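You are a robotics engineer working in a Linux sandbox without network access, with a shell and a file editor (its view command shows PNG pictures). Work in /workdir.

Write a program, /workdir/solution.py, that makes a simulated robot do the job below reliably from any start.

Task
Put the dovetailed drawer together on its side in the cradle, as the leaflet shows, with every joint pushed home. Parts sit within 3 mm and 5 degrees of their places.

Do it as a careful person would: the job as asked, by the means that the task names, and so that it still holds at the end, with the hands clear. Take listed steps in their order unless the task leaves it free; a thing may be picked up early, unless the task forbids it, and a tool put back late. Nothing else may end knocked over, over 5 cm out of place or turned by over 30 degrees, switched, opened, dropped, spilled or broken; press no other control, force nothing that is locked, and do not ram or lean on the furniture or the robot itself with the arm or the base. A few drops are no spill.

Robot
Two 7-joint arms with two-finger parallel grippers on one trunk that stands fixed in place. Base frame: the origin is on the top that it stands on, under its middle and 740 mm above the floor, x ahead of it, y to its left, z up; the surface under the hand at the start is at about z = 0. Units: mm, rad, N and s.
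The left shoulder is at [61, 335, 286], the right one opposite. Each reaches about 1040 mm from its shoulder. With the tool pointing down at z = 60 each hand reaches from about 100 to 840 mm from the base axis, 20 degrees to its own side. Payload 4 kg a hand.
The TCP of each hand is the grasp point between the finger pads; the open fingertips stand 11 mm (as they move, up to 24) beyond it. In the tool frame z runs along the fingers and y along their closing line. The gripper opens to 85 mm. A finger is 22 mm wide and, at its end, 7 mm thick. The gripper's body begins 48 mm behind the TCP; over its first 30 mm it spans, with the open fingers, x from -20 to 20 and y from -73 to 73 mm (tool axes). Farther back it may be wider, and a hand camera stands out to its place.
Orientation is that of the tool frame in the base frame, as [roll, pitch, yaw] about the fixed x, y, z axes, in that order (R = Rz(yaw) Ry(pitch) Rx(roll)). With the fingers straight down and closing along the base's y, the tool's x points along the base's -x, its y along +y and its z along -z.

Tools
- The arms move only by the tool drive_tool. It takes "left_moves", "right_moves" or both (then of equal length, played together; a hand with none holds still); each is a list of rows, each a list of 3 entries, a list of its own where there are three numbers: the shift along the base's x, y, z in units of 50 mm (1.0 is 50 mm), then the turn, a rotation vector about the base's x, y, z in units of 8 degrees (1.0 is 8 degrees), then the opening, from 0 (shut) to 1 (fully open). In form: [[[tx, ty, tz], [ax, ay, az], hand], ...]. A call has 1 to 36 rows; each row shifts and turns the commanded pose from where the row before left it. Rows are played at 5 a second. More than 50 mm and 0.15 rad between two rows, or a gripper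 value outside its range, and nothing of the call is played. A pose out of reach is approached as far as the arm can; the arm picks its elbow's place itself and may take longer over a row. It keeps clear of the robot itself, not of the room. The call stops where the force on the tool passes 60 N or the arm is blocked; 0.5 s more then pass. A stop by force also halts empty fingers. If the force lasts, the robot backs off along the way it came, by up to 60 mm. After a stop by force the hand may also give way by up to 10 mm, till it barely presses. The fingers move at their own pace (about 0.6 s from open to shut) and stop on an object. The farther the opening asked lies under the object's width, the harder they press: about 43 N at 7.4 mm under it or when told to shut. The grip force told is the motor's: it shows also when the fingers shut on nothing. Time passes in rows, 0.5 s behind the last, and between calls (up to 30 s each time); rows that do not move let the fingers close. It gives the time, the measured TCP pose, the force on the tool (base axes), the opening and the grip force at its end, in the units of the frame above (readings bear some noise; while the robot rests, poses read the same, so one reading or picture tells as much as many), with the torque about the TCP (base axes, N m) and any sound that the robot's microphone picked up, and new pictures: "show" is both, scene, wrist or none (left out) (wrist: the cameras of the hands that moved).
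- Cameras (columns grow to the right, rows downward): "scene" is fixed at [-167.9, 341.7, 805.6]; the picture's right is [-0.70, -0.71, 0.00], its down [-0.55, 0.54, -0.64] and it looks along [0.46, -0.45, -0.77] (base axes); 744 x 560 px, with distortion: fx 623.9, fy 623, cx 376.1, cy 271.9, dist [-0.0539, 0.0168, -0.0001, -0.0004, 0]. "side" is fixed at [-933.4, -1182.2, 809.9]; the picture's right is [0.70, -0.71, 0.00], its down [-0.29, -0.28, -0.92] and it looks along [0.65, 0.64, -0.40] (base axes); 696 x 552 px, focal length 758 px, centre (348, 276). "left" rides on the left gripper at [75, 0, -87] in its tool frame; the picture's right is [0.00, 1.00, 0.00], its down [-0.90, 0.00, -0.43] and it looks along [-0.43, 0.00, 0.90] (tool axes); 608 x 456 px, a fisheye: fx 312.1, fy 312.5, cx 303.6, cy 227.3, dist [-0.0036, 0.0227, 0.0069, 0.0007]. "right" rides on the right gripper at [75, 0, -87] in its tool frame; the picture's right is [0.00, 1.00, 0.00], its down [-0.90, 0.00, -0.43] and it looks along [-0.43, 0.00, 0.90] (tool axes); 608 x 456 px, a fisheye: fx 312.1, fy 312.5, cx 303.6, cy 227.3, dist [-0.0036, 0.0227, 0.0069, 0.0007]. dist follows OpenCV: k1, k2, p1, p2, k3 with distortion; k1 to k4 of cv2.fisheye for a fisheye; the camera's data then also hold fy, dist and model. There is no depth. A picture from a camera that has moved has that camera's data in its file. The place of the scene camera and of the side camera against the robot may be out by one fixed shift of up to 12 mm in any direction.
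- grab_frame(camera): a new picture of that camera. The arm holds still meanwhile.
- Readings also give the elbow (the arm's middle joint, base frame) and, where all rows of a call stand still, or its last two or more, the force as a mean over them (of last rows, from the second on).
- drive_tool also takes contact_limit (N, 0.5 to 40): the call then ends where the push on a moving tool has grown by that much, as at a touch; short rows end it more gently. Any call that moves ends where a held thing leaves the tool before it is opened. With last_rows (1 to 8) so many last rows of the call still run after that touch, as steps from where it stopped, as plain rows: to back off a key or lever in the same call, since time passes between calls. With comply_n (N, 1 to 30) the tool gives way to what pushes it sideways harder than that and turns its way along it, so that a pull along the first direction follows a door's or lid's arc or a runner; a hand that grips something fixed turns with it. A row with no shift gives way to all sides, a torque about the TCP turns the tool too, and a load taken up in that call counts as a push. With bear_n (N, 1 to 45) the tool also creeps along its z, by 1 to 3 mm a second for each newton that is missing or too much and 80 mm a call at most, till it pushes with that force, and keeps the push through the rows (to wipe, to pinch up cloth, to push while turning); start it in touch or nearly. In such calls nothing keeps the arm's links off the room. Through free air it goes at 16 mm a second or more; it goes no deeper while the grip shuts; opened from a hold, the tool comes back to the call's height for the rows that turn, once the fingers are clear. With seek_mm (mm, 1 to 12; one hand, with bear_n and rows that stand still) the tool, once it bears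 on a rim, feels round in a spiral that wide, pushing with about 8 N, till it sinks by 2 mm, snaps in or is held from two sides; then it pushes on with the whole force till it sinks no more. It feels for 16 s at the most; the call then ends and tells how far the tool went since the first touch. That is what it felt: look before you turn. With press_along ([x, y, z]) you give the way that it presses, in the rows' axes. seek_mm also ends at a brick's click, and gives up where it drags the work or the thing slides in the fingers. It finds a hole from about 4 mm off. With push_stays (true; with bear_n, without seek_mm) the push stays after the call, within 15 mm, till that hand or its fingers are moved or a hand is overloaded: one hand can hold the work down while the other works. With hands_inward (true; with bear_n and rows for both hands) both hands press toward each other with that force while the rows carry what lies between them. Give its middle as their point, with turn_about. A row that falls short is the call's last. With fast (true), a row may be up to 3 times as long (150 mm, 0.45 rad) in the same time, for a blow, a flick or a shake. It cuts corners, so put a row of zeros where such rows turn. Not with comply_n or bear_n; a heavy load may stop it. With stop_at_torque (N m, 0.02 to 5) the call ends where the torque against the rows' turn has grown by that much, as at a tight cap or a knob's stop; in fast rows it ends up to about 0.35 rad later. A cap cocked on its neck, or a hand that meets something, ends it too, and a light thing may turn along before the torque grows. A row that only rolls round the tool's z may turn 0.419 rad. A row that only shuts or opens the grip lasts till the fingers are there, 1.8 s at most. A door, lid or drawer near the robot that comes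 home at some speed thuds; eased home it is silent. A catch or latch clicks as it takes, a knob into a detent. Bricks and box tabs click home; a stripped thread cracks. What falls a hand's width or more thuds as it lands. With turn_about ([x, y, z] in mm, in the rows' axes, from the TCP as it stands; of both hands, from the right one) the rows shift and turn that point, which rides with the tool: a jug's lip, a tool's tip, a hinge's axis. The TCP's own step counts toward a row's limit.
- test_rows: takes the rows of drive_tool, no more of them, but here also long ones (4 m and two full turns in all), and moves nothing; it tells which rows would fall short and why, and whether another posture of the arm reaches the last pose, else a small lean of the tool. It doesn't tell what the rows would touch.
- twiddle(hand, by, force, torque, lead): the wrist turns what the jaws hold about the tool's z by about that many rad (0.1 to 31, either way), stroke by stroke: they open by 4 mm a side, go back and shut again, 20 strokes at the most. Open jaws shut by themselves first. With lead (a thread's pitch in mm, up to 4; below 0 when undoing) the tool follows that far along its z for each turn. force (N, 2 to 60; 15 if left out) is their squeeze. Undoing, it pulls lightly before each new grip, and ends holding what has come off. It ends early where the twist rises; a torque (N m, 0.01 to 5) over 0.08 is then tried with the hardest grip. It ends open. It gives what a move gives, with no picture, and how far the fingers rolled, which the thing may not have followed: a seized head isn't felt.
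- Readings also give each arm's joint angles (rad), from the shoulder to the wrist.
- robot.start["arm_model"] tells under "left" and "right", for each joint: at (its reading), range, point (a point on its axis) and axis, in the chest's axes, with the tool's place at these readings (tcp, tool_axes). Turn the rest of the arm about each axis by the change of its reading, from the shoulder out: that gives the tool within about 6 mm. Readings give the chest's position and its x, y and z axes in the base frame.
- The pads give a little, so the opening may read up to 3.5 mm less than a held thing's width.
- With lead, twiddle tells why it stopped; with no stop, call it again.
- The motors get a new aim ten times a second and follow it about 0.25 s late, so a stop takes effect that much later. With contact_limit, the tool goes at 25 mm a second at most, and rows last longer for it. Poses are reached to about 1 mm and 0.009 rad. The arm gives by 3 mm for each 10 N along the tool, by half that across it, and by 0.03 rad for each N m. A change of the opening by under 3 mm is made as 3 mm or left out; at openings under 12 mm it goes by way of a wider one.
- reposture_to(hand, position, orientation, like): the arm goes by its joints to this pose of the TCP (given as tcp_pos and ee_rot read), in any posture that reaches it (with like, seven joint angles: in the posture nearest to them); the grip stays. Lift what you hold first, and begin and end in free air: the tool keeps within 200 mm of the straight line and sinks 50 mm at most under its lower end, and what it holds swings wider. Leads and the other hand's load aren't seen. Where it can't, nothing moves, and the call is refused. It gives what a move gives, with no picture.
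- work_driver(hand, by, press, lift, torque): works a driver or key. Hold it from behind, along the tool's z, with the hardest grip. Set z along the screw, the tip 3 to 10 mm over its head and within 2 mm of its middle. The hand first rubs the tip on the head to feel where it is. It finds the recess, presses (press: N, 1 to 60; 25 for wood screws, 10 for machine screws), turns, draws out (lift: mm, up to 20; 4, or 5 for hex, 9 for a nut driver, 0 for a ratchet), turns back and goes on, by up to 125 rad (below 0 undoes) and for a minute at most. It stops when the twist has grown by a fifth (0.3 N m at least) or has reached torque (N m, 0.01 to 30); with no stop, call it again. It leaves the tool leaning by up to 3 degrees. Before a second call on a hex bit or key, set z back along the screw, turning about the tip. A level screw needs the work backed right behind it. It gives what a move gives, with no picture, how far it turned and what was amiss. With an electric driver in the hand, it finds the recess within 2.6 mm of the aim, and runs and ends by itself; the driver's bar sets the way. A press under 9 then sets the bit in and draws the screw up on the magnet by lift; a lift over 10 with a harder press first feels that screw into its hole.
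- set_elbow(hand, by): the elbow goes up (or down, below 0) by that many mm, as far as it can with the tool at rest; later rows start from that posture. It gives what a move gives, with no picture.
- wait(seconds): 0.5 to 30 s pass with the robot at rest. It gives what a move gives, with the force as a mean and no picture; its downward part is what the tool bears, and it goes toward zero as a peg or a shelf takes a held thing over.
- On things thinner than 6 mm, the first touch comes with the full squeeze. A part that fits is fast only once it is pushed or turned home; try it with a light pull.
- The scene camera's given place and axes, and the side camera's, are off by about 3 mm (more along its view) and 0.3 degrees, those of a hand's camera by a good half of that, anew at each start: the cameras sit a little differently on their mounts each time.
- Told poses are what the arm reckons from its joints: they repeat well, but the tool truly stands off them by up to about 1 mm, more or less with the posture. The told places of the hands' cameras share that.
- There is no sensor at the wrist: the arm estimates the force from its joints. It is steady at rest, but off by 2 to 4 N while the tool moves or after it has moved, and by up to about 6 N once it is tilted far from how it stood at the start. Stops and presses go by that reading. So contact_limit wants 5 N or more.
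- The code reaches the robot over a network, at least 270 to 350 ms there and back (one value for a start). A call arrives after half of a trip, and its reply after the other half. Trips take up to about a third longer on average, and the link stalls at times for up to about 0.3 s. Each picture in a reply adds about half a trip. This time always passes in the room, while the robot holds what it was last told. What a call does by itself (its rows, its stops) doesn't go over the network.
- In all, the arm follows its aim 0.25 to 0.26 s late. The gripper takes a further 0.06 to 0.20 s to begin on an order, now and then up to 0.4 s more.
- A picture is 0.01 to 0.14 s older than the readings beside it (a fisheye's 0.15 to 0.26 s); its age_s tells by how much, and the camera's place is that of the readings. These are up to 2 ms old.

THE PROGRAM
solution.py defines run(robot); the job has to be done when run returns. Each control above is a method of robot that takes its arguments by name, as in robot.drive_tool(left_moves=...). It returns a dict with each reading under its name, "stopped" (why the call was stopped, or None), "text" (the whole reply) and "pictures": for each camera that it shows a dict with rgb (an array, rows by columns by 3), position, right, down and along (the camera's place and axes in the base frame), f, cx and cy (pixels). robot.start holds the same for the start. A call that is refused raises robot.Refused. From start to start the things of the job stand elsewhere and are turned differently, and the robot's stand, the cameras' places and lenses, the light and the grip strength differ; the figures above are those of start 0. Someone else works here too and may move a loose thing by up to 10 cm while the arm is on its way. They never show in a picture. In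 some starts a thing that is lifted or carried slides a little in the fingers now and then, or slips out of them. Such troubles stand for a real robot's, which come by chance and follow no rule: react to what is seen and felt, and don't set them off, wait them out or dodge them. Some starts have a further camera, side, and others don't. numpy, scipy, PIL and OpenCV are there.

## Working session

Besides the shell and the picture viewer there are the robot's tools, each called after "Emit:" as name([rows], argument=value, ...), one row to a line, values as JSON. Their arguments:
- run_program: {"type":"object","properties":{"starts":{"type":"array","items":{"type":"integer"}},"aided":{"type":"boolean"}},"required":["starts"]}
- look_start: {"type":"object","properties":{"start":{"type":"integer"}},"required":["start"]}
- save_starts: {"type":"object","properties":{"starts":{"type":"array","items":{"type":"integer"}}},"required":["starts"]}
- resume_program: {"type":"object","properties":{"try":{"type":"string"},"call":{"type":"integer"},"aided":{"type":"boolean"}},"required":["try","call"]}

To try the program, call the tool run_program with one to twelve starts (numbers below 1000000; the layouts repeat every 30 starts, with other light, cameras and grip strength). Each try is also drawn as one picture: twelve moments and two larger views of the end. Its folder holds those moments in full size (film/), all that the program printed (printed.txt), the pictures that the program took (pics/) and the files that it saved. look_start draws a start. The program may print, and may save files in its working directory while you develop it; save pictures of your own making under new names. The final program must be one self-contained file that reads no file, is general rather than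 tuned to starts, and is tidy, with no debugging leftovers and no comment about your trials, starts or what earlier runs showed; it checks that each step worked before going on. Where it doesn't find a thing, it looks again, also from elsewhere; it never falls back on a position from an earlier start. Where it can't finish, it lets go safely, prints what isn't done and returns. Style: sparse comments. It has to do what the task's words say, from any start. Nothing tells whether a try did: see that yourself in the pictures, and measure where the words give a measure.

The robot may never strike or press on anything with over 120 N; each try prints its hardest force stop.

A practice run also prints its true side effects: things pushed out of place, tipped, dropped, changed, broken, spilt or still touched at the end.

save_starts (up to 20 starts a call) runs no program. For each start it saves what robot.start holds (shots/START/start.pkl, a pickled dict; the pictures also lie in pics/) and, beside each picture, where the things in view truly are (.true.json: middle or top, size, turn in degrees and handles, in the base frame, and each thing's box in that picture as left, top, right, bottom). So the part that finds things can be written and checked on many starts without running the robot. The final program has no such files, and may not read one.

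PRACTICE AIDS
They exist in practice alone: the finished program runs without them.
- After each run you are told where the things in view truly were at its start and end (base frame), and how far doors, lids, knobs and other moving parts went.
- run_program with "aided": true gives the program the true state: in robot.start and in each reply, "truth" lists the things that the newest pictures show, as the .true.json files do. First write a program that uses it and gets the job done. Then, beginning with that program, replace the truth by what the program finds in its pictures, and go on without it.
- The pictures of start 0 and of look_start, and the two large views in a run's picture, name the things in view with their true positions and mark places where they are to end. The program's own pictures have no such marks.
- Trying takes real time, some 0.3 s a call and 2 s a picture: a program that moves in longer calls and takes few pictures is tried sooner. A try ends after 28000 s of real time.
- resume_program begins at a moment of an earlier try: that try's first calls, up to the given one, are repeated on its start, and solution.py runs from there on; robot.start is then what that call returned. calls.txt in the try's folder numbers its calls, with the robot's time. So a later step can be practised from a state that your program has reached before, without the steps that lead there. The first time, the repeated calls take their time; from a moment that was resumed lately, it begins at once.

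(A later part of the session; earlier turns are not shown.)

View /workdir/tmp/a.png

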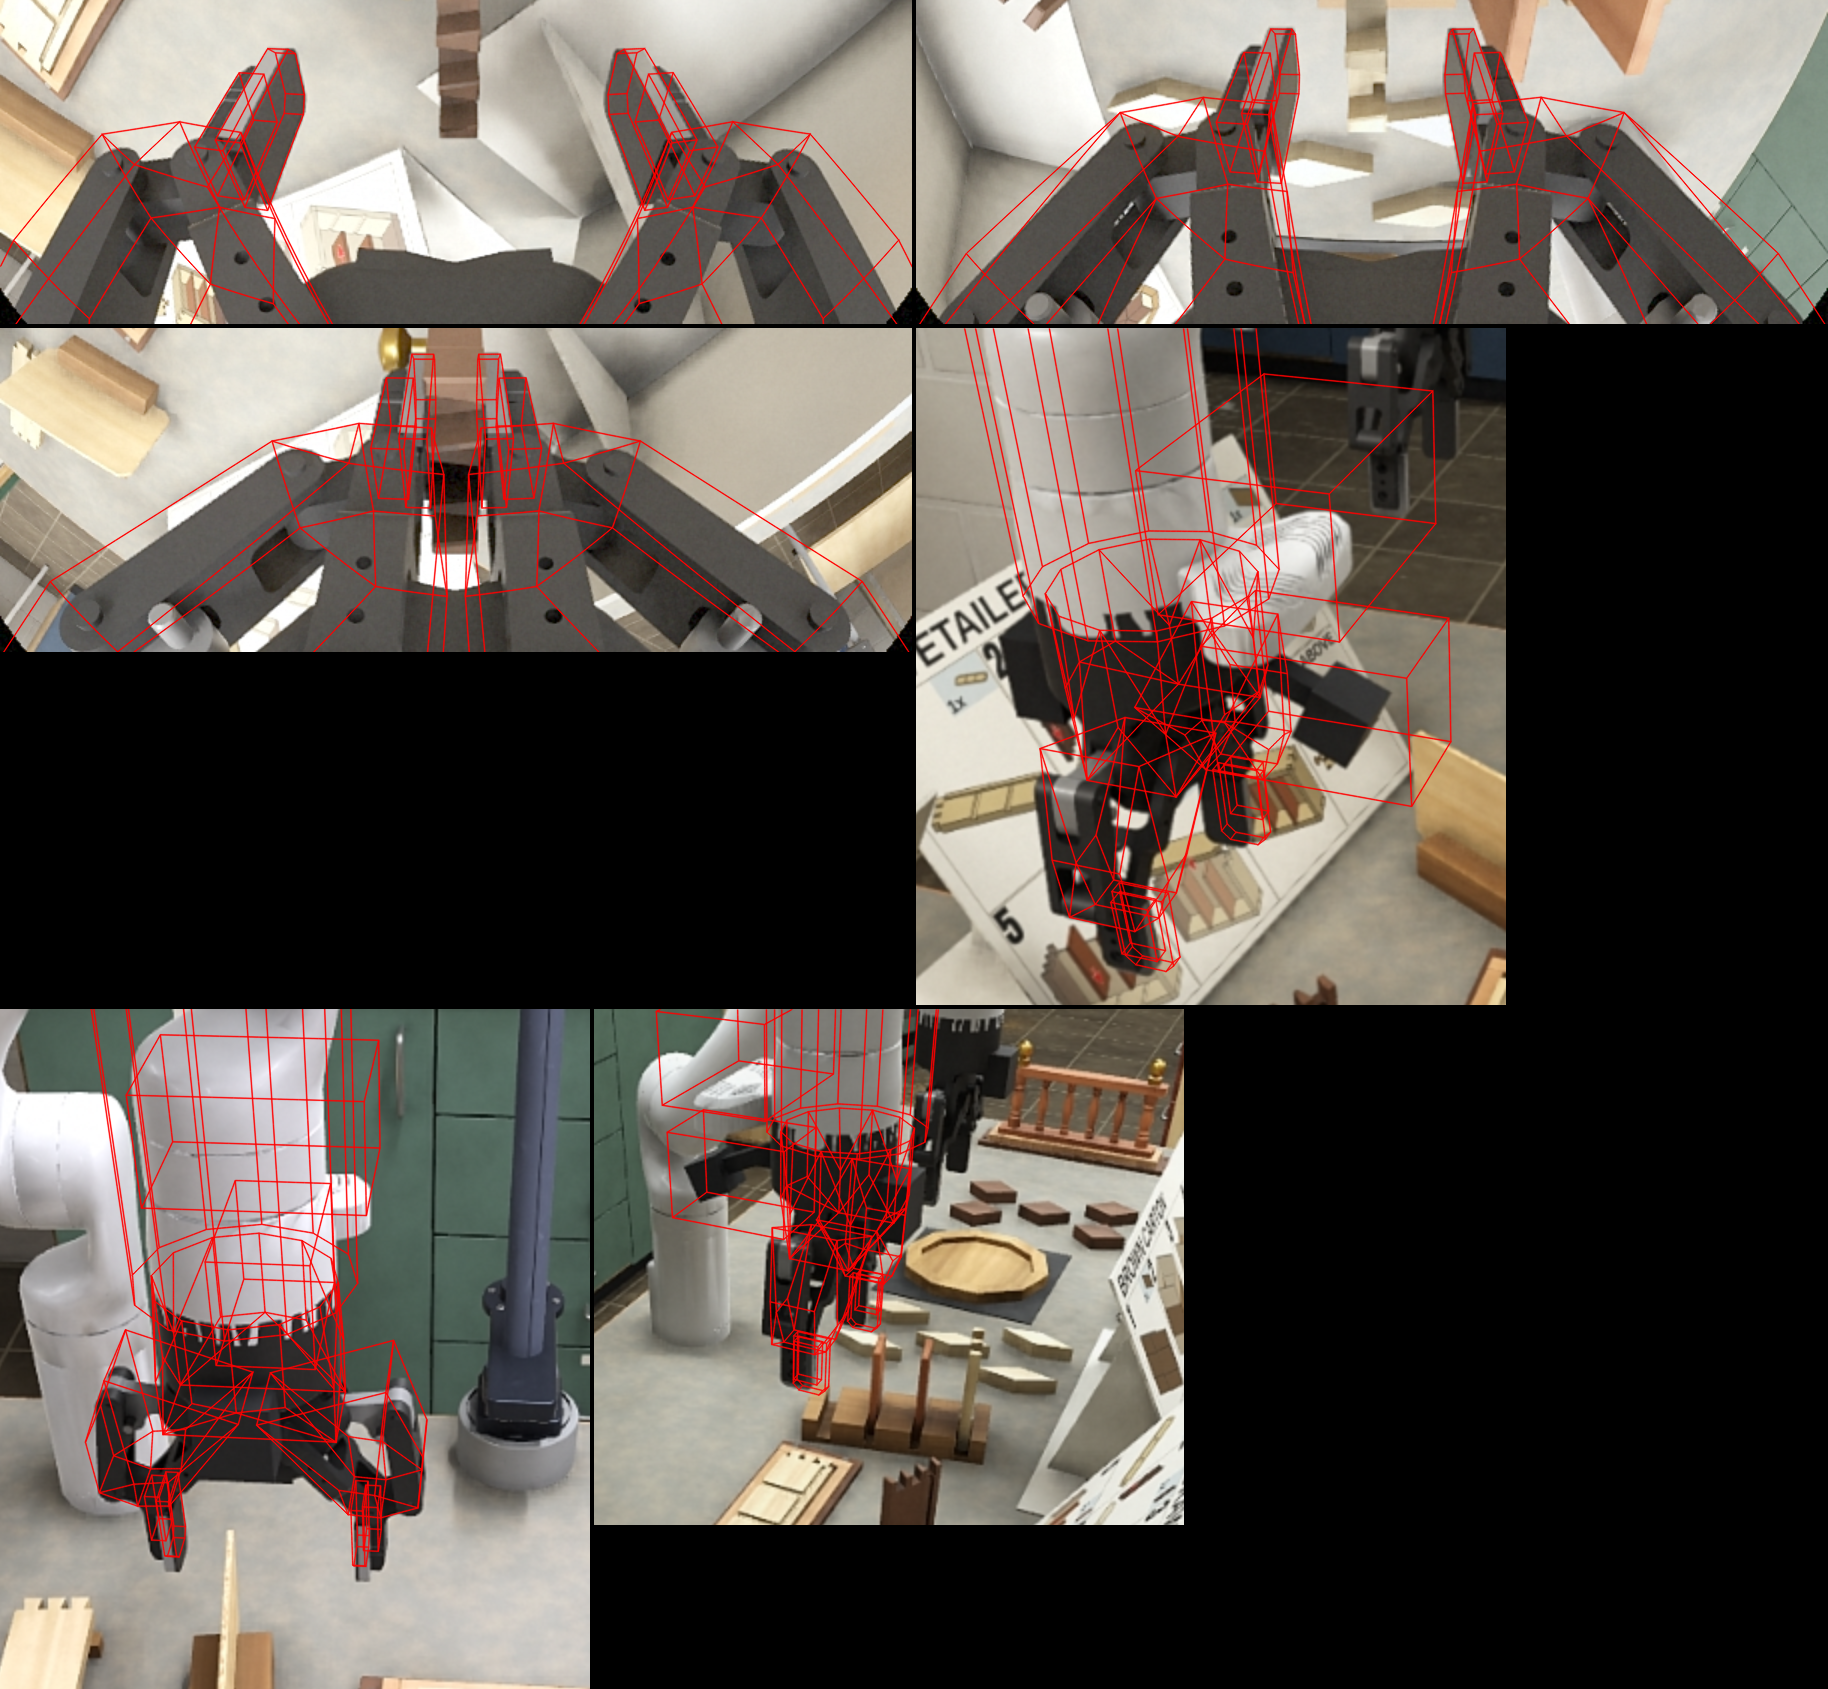

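```bash
cd /workdir && ls -la . src tools runs && cat src/a_geom.py
```

```text
.:
total 40
drwxr-xr-x  9 agent agent 4096 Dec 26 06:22 .
drwxr-xr-x 22 root  root  4096 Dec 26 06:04 ..
drwxr-xr-x  2 agent agent 4096 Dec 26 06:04 pics
drwxr-xr-x  7 agent agent 4096 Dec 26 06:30 runs
drwxr-xr-x 32 agent agent 4096 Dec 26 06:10 shots
-rw-r--r--  1 agent agent 2560 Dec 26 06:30 solution.py
drwxr-xr-x  2 agent agent 4096 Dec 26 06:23 src
drwxr-xr-x  3 agent agent 4096 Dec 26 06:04 start0
drwxr-xr-x  2 agent agent 4096 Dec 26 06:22 tmp
drwxr-xr-x  2 agent agent 4096 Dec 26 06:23 tools

runs:
total 28
drwxr-xr-x 7 agent agent 4096 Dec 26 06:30 .
drwxr-xr-x 9 agent agent 4096 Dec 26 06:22 ..
drwxr-xr-x 4 agent agent 4096 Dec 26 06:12 003_start0
drwxr-xr-x 4 agent agent 4096 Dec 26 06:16 004_start0
drwxr-xr-x 4 agent agent 4096 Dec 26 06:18 005_start0
drwxr-xr-x 4 agent agent 4096 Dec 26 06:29 006_start0
drwxr-xr-x 4 agent agent 4096 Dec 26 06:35 007_start0

src:
total 32
drwxr-xr-x 2 agent agent 4096 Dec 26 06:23 .
drwxr-xr-x 9 agent agent 4096 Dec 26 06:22 ..
-rw-r--r-- 1 agent agent 4641 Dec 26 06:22 a_geom.py
-rw-r--r-- 1 agent agent 4583 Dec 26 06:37 b_parts.py
-rw-r--r-- 1 agent agent 6627 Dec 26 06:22 c_fit.py

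tools:
total 48
drwxr-xr-x 2 agent agent 4096 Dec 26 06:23 .
drwxr-xr-x 9 agent agent 4096 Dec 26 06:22 ..
-rw-r--r-- 1 agent agent 1742 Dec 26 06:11 base.py
-rw-r--r-- 1 agent agent 1851 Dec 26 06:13 cam.py
-rw-r--r-- 1 agent agent 2446 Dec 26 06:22 dbg.py
-rw-r--r-- 1 agent agent  204 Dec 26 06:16 dump.py
-rw-r--r-- 1 agent agent  818 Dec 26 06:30 e1.py
-rw-r--r-- 1 agent agent  811 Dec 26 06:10 list.py
-rw-r--r-- 1 agent agent  296 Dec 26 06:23 load.py
-rw-r--r-- 1 agent agent  604 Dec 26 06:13 mont.py
-rw-r--r-- 1 agent agent 1529 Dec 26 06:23 t1.py
-rw-r--r-- 1 agent agent 1379 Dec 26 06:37 t2.py
"""Assembles the dovetailed drawer on its side in the cradle (mm, rad, N)."""
import itertools

import cv2
import numpy as np
from scipy import ndimage
from scipy.spatial import ConvexHull, cKDTree
from scipy.spatial.transform import Rotation

X, Y, Z = np.eye(3)
DEG = np.pi / 180


# ---------------------------------------------------------------- poses

def unit(v):
    return v / (np.linalg.norm(v, axis=-1, keepdims=True) + 1e-12)


def turn(v):
    return cv2.Rodrigues(np.asarray(v, float))[0]


def turn_of(R):
    return Rotation.from_matrix(R).as_rotvec()


def pose(p=(0, 0, 0), R=np.eye(3)):
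    T = np.eye(4)
    T[:3, :3], T[:3, 3] = R, p
    return T


def inv(T):
    return pose(-T[:3, :3].T @ T[:3, 3], T[:3, :3].T)


def apply(T, P):
    return np.asarray(P, float) @ T[:3, :3].T + T[:3, 3]


def twist(x):
    return pose(x[:3], turn(x[3:6]))


def twist_of(T):
    return np.r_[T[:3, 3], turn_of(T[:3, :3])]


def shifted(T, d):
    return pose(d) @ T


def angle_between(A, B):
    return np.linalg.norm(turn_of(A[:3, :3] @ B[:3, :3].T))


def heading(v):
    return np.arctan2(v[1], v[0])


# ---------------------------------------------------------------- solids

def box(x, y, z):
    return np.array(list(itertools.product(x, y, z)), float)


def prism(outline, z):
    return np.array([(x, y, h) for x, y in outline for h in z], float)


class Solid:
    """A union of convex pieces, each given by its corners."""

    def __init__(self, pieces):
        self.pieces = [np.asarray(p, float) for p in pieces]
        self.hulls = [ConvexHull(p) for p in self.pieces]
        faces = [np.unique(np.round(h.equations, 5), axis=0) for h in self.hulls]
        most = max(map(len, faces))
        self.faces = np.array([np.resize(f, (most, 4)) for f in faces], np.float32)
        self.corners = np.vstack(self.pieces)

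    def gaps(self, P):
        """Distance (at least) from each point to the solid; negative inside."""
        P = np.asarray(P, np.float32)
        out = np.full(len(P), np.inf, np.float32)
        for f in self.faces:
            np.minimum(out, (f[:, :3] @ P.T + f[:, 3:]).max(0), out=out)
        return out

    def entry(self, eye, P):
        """Fraction of the way from the eye to each point at which the solid is met."""
        way = (np.asarray(P) - eye).astype(np.float32).T
        first = np.full(len(P), np.inf, np.float32)
        for f in self.faces:
            rate = f[:, :3] @ way
            rate[np.abs(rate) < 1e-6] = 1e-6
            t = -(f[:, :3] @ eye.astype(np.float32) + f[:, 3])[:, None] / rate
            enter = np.where(rate < 0, t, 0).max(0)
            leave = np.where(rate > 0, t, np.inf).min(0)
            np.minimum(first, np.where(enter < leave, enter, np.inf), out=first)
        return first


class Shape(Solid):
    """A solid with sample points along its true edges and on its skin."""

    def __init__(self, pieces, step=2.0, round_pieces=()):
        super().__init__(list(pieces) + list(round_pieces))
        points, along, line = [], [], []
        for corners, hull in zip(pieces, self.hulls):
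            for i, others in enumerate(hull.neighbors):
                for j in others[others > i]:
                    if hull.equations[i, :3] @ hull.equations[j, :3] > 0.999:
                        continue
                    a, b = corners[np.intersect1d(hull.simplices[i], hull.simplices[j])]
                    length = np.linalg.norm(b - a)
                    if length < 2.4:
                        continue
                    n = max(1, int((length - 1) / (step if length > 20 else 0.75 * step)))
                    s = (0.5 + (length - 1) * (np.arange(n) + 0.5) / n) / length
                    points.append(a + s[:, None] * (b - a))
                    along.append(np.tile(unit(b - a), (n, 1)))
                    line.append(np.full(n, len(line)))
        P, T, line = np.vstack(points), np.vstack(along), np.concatenate(line)
        u = unit(np.cross(T, [0.31, 0.57, 0.76]))
        angles = np.arange(24) * np.pi / 12
        ring = np.cos(angles)[:, None, None] * u + np.sin(angles)[:, None, None] * np.cross(T, u)
        outside = self.gaps((P + 0.1 * ring).reshape(-1, 3)).reshape(24, -1) > 1e-4
        keep = (outside.sum(0) > 2) & (np.abs(outside.sum(0) - 12) > 1)
        for i, j in sorted(cKDTree(np.hstack([P, 9 * np.abs(T)])).query_pairs(0.3 * step)):
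            if keep[i] and np.linalg.norm(np.cross(P[j] - P[i], T[i])) < 0.05:
                keep[j] = False
        self.points, self.along, self.line = P[keep], T[keep], line[keep]
        self.outward = unit((ring * outside[..., None]).sum(0))[keep]
```

```bash
cd /workdir && cat src/b_parts.py src/c_fit.py
```

```text
# ---------------------------------------------------------------- the parts
# Every part's frame is at its middle, with the axes that it has in the finished
# drawer: x toward the bottom panel, y toward the front, z up.

HALF_WIDTH, HALF_LENGTH, BOARD = 28.0, 95.0, 12.0
SHOULDER = HALF_LENGTH - BOARD
INNER_HEIGHT = 96.0
PIN_LENGTH = 11.5
GROOVE, GROOVE_DEPTH = (16.7, 21.3), 4.3
HOUSING, HOUSING_WIDTH = 27.7, 8.6
PLAY, TAPER = 0.3, 2.0
FRONT_PINS = [(-28, -21.9), (-12.0, -5.2), (5.2, 12.0), (21.9, 28)]
BACK_PINS = [(-28, -20.5), (-4.5, 4.5), (20.5, 28)]


def side_pieces():
    low, floor, top = -BOARD / 2, BOARD / 2 - GROOVE_DEPTH, BOARD / 2
    end = SHOULDER - PLAY
    pieces = [box((-HALF_WIDTH, HALF_WIDTH), (-end, end), (low, floor)),
              box((GROOVE[1], HALF_WIDTH), (-end, end), (floor, top))]
    near, far = HOUSING - HOUSING_WIDTH / 2, HOUSING + HOUSING_WIDTH / 2
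    for y in ((-end, -far), (-near, near), (far, end)):
        pieces.append(box((-HALF_WIDTH, GROOVE[0]), y, (floor, top)))
    for sign, pins in ((1, FRONT_PINS), (-1, BACK_PINS)):
        pieces.append(box(GROOVE, (sign * (end - 0.8), sign * end), (floor, top)))
        for (_, a), (b, _) in zip(pins, pins[1:]):
            a, b = a + PLAY, b - PLAY
            pieces.append(prism([(a, sign * end), (b, sign * end), (b + TAPER, sign * HALF_LENGTH),
                                 (a - TAPER, sign * HALF_LENGTH)], (low, top)))
    return pieces


def end_pieces(pins, sign):
    """The front (sign 1) or the back (sign -1)."""
    outer, inner = sign * BOARD / 2, -sign * BOARD / 2
    floor, h = inner + sign * GROOVE_DEPTH, INNER_HEIGHT / 2
    pieces = [box((-HALF_WIDTH, GROOVE[0]), (inner, outer), (-h, h)),
              box(GROOVE, (floor, outer), (-h, h)),
              box((GROOVE[1], HALF_WIDTH), (inner, outer), (-h, h))]
    for a, b in pins:
        narrow = (a + TAPER * (a > -HALF_WIDTH), b - TAPER * (b < HALF_WIDTH))
        outline = [(a, inner), (b, inner), (narrow[1], outer), (narrow[0], outer)]
        pieces += [prism(outline, (up * h, up * (h + PIN_LENGTH - 0.15))) for up in (1, -1)]
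    return pieces


def knob_pieces():
    def rings(*profile):
        return np.array([(r * np.cos(a), y, r * np.sin(a)) for y, r in profile for a in np.arange(8) * np.pi / 4])
    return [rings((6, 3.5), (15, 3.5)), rings((14, 4), (18, 9.5), (22, 9.5), (25, 4))]


def cradle_pieces():
    z = -15.0
    return [box((-45.5, 45.5), (-127, 127), (z, z + 9)),
            box((-40.5, -28.4), (-95.4, 95.4), (z + 9, z + 17)), box((28.4, 40.5), (-95.4, 95.4), (z + 9, z + 17)),
            box((-40.5, 40.5), (-107.5, -95.4), (z + 9, z + 17)), box((-40.5, 40.5), (95.4, 107.5), (z + 9, z + 17))]


SIDE = Shape(side_pieces())
UPPER = Shape([p * (1, 1, -1) for p in side_pieces()])
CRADLE = Shape(side_pieces() + cradle_pieces())
FRONT = Shape(end_pieces(FRONT_PINS, 1), round_pieces=knob_pieces())
BACK = Shape(end_pieces(BACK_PINS, -1))
DIVIDER = Shape([box((-22, 22), (-4, 4), (-51.7, 51.7))])
PANEL = Shape([np.vstack([box((-2, 2), (-86.5, 86.5), (-44, 44)), box((-2, 2), (-78.5, 78.5), (-52, 52))])])


# ---------------------------------------------------------------- the hand, in its tool frame

def finger_advance(width):
    """How much farther out the fingers stand at this opening than when wide open."""
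    return np.sqrt(57.0 ** 2 - (width / 2 - 7.2) ** 2) - 44.7


def pad_pieces(width):
    outline = [(x * a, z + finger_advance(width)) for x, z in ((11, -27), (11, 7), (7, 11)) for a in (1, -1)]
    return [np.array([(x, side * (width / 2 + y), z) for x, z in outline for y in across])
            for side in (1, -1) for across in [(0.0, 5.8)]]


def hand_pieces(width):
    w, a = width / 2, finger_advance(width)
    pieces = pad_pieces(width)
    for side in (1, -1):
        link = [(14, w - 1, a - 27), (14, w + 14, a - 26), (14, w + 31, a - 33), (14, max(w + 33, 66), -62),
                (20, w - 4, a - 46), (20, 4, -80), (20, 60, -100), (20, w + 12, a - 44)]
        pieces += [box((-8, 8), (side * (w + 5), side * (w + 12)), (a - 27, a)),
                   np.array([(s * x, side * y, z) for x, y, z in link for s in (1, -1)])]
    ring = [(np.cos(t), np.sin(t)) for t in np.arange(12) * np.pi / 6]
    pieces.append(np.vstack([box((-19, 19), (-38, 38), (-72, -100)), prism(np.multiply(ring, 39), (-100, -140))]))
    return pieces


WRIST_PIECES = [prism([(47 * np.cos(t), 47 * np.sin(t)) for t in np.arange(12) * np.pi / 6], (-140, -330)),
                box((30, 108), (-23, 23), (-130, -76)), box((30, 95), (-48, 48), (-205, -155))]


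# ---------------------------------------------------------------- pictures

class View:
    """A picture from a hand's fisheye camera; points are given in the camera's frame."""

    def __init__(self, picture):
        self.rgb = np.asarray(picture["rgb"])[..., :3].astype(np.float32)
        u, _, v = np.linalg.svd(np.array([picture["right"], picture["down"], picture["along"]], float).T)
        self.told = pose(picture["position"], u @ v)
        self.focal = np.array([picture["f"], picture["fy"]])
        self.centre = np.array([picture["cx"], picture["cy"]])
        self.dist = np.asarray(picture["dist"], float)
        self.size = np.array(self.rgb.shape[1::-1])

    def stretch(self, angle):
        a2, k = angle * angle, self.dist
        return 1 + a2 * (k[0] + a2 * (k[1] + a2 * (k[2] + a2 * k[3])))

    def project(self, P):
        r = np.hypot(P[..., 0], P[..., 1]) + 1e-9
        angle = np.minimum(np.arctan2(r, P[..., 2]), 1.5)
        return P[..., :2] * (angle * self.stretch(angle) / r)[..., None] * self.focal + self.centre

    def rays(self, uv):
        flat = (uv - self.centre) / self.focal
        angle = r = np.linalg.norm(flat, axis=-1, keepdims=True) + 1e-9
        for _ in range(6):
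            angle = r / self.stretch(angle)
        return np.concatenate([flat / r * np.sin(angle), np.cos(angle)], -1)

    def shows(self, uv, margin=4):
        inside = ((uv > margin) & (uv < self.size - 1 - margin)).all(-1)
        return inside & (np.linalg.norm((uv - self.centre) / self.focal, axis=-1) < 1.12)


def sample(image, uv):
    flat = uv.reshape(-1, 2).astype(np.float32)
    padded = np.zeros((-(-len(flat) // 512) * 512 or 512, 2), np.float32)
    padded[:len(flat)] = flat
    out = cv2.remap(image, padded.reshape(-1, 512, 2), None, cv2.INTER_LINEAR, borderMode=cv2.BORDER_REPLICATE)
    return out.reshape(len(padded), -1)[:len(flat)].reshape(uv.shape[:-1] + image.shape[2:])


def visible_edges(view, shape, T, blockers=()):
    """Edge samples of a shape that the camera sees; T and the blockers' poses are in its frame."""
    P = shape.points + 0.12 * shape.outward
    keep = np.flatnonzero(view.shows(view.project(apply(T, P))))
    keep = keep[shape.entry(inv(T)[:3, 3], P[keep]) > 1]
    for solid, S in blockers:
        to_solid = inv(S)
        keep = keep[solid.entry(to_solid[:3, 3], apply(to_solid @ T, P[keep] + 0.5 * shape.outward[keep])) > 1]
    uv = view.project(apply(T, shape.points[keep]))
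    step = view.project(apply(T, shape.points[keep] + 0.5 * shape.along[keep])) - uv
    long_enough = np.linalg.norm(step, axis=1) * np.linalg.norm(apply(T, shape.points[keep]), axis=1) > 25
    normal = unit(step)[:, ::-1] * (1, -1)
    return keep[long_enough], uv[long_enough], normal[long_enough]


def crowded(uv, normal, gap=2.2):
    """Which samples have another edge running too close beside them to be told apart."""
    out = np.zeros(len(uv), bool)
    i, j = cKDTree(uv).query_pairs(4.0, output_type="ndarray").T
    across = np.abs(((uv[j] - uv[i]) * normal[i]).sum(1))
    close = (np.abs((normal[i] * normal[j]).sum(1)) > 0.9) & (across > 0.35) & (across < gap)
    out[i[close]] = out[j[close]] = True
    return out


def find_edges(view, uv, normal, reach):
    """Offset along each normal to the likeliest colour step, and how clear that step is."""
    s = np.arange(-np.ceil(2 * reach) - 2, np.ceil(2 * reach) + 2.1, 0.5)
    tangent = normal[:, ::-1] * (1, -1)
    lines = uv[:, None] + s[None, :, None] * normal[:, None]
    colour = sum(sample(view.rgb, lines + t * tangent[:, None]) for t in (-1.2, 0, 1.2)) / 3
    slope = np.linalg.norm(ndimage.gaussian_filter1d(colour, 1.3, axis=1, order=1), axis=2) * 2
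    contrast = slope / (colour.mean(2) + 45)
    peak = np.zeros(slope.shape, bool)
    peak[:, 2:-2] = ((slope[:, 1:-1] >= slope[:, :-2]) & (slope[:, 1:-1] > slope[:, 2:]))[:, 1:-1]
    clear = np.clip((contrast - 0.025) / 0.09, 0, 1)
    best = np.clip((peak * clear * (1 + np.minimum(contrast, 0.5)) * np.exp(-0.5 * (s / reach) ** 2)).argmax(1), 1, len(s) - 2)
    n = np.arange(len(uv))
    a, b, c = slope[n, best - 1], slope[n, best], slope[n, best + 1]
    offset = s[best] + 0.25 * np.clip((a - c) / np.minimum(a - 2 * b + c, -1e-6), -1, 1)
    return offset, (peak * clear)[n, best]


class Fit:
    """Moves parameters until the edges of shapes lie on the edges in the pictures.

    layout(x) lists (view, shape, pose in the camera's frame, blockers); spread is each
    parameter's prior deviation about zero.
    """

    def __init__(self, layout, spread, reaches=(5, 3.5, 2.5, 1.8, 1.2, 1.0, 1.0), start=None):
        spread = np.asarray(spread, float)
        x = np.zeros(len(spread)) if start is None else np.array(start, float)
        delta = np.minimum(spread * 1e-2, 1e-3)
        for reach in reaches:
            self.matches = []
            for view, shape, T, blockers in layout(x):
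                index, uv, normal = visible_edges(view, shape, T, blockers)
                offset, clear = find_edges(view, uv, normal, reach)
                weight = clear * np.where(crowded(uv, normal), 0.15, 1)
                # errors along one edge go together, so long edges count less for each sample
                weight /= np.sqrt(1 + np.bincount(shape.line[index], minlength=1)[shape.line[index]] / 6)
                self.matches.append((index, uv + offset[:, None] * normal, normal, weight, clear))
            weight = np.concatenate([m[3] for m in self.matches])
            r = self.residuals(layout(x))
            J = np.array([(self.residuals(layout(x + d)) - r) / d.sum() for d in np.diag(delta)]).T
            noise, step = max(0.45, 0.45 * reach), np.zeros(len(x))
            for _ in range(4):
                w = weight / noise ** 2 / (1 + ((r + J @ step) / (1.3 * noise)) ** 2) ** 2
                H = (J.T * w) @ J + np.diag(spread ** -2.0)
                step = -np.linalg.solve(H, (J.T * w) @ r + x / spread ** 2)
            x = x + step
        self.x, self.covariance = x, np.linalg.inv(H)
        self.errors = self.residuals(layout(x))
        hit = np.concatenate([np.minimum(1, 2 * m[4]) for m in self.matches]) * np.exp(-0.5 * (self.errors / 0.9) ** 2)
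        self.hits = np.split(hit, np.cumsum([len(m[0]) for m in self.matches])[:-1])
        self.count = len(hit)
        self.quality = hit.sum() / (len(hit) + 10)

    def residuals(self, placed):
        return np.concatenate([((view.project(apply(T, shape.points[index])) - target) * normal).sum(1)
                               for (view, shape, T, _), (index, target, normal, *_) in zip(placed, self.matches)])
```

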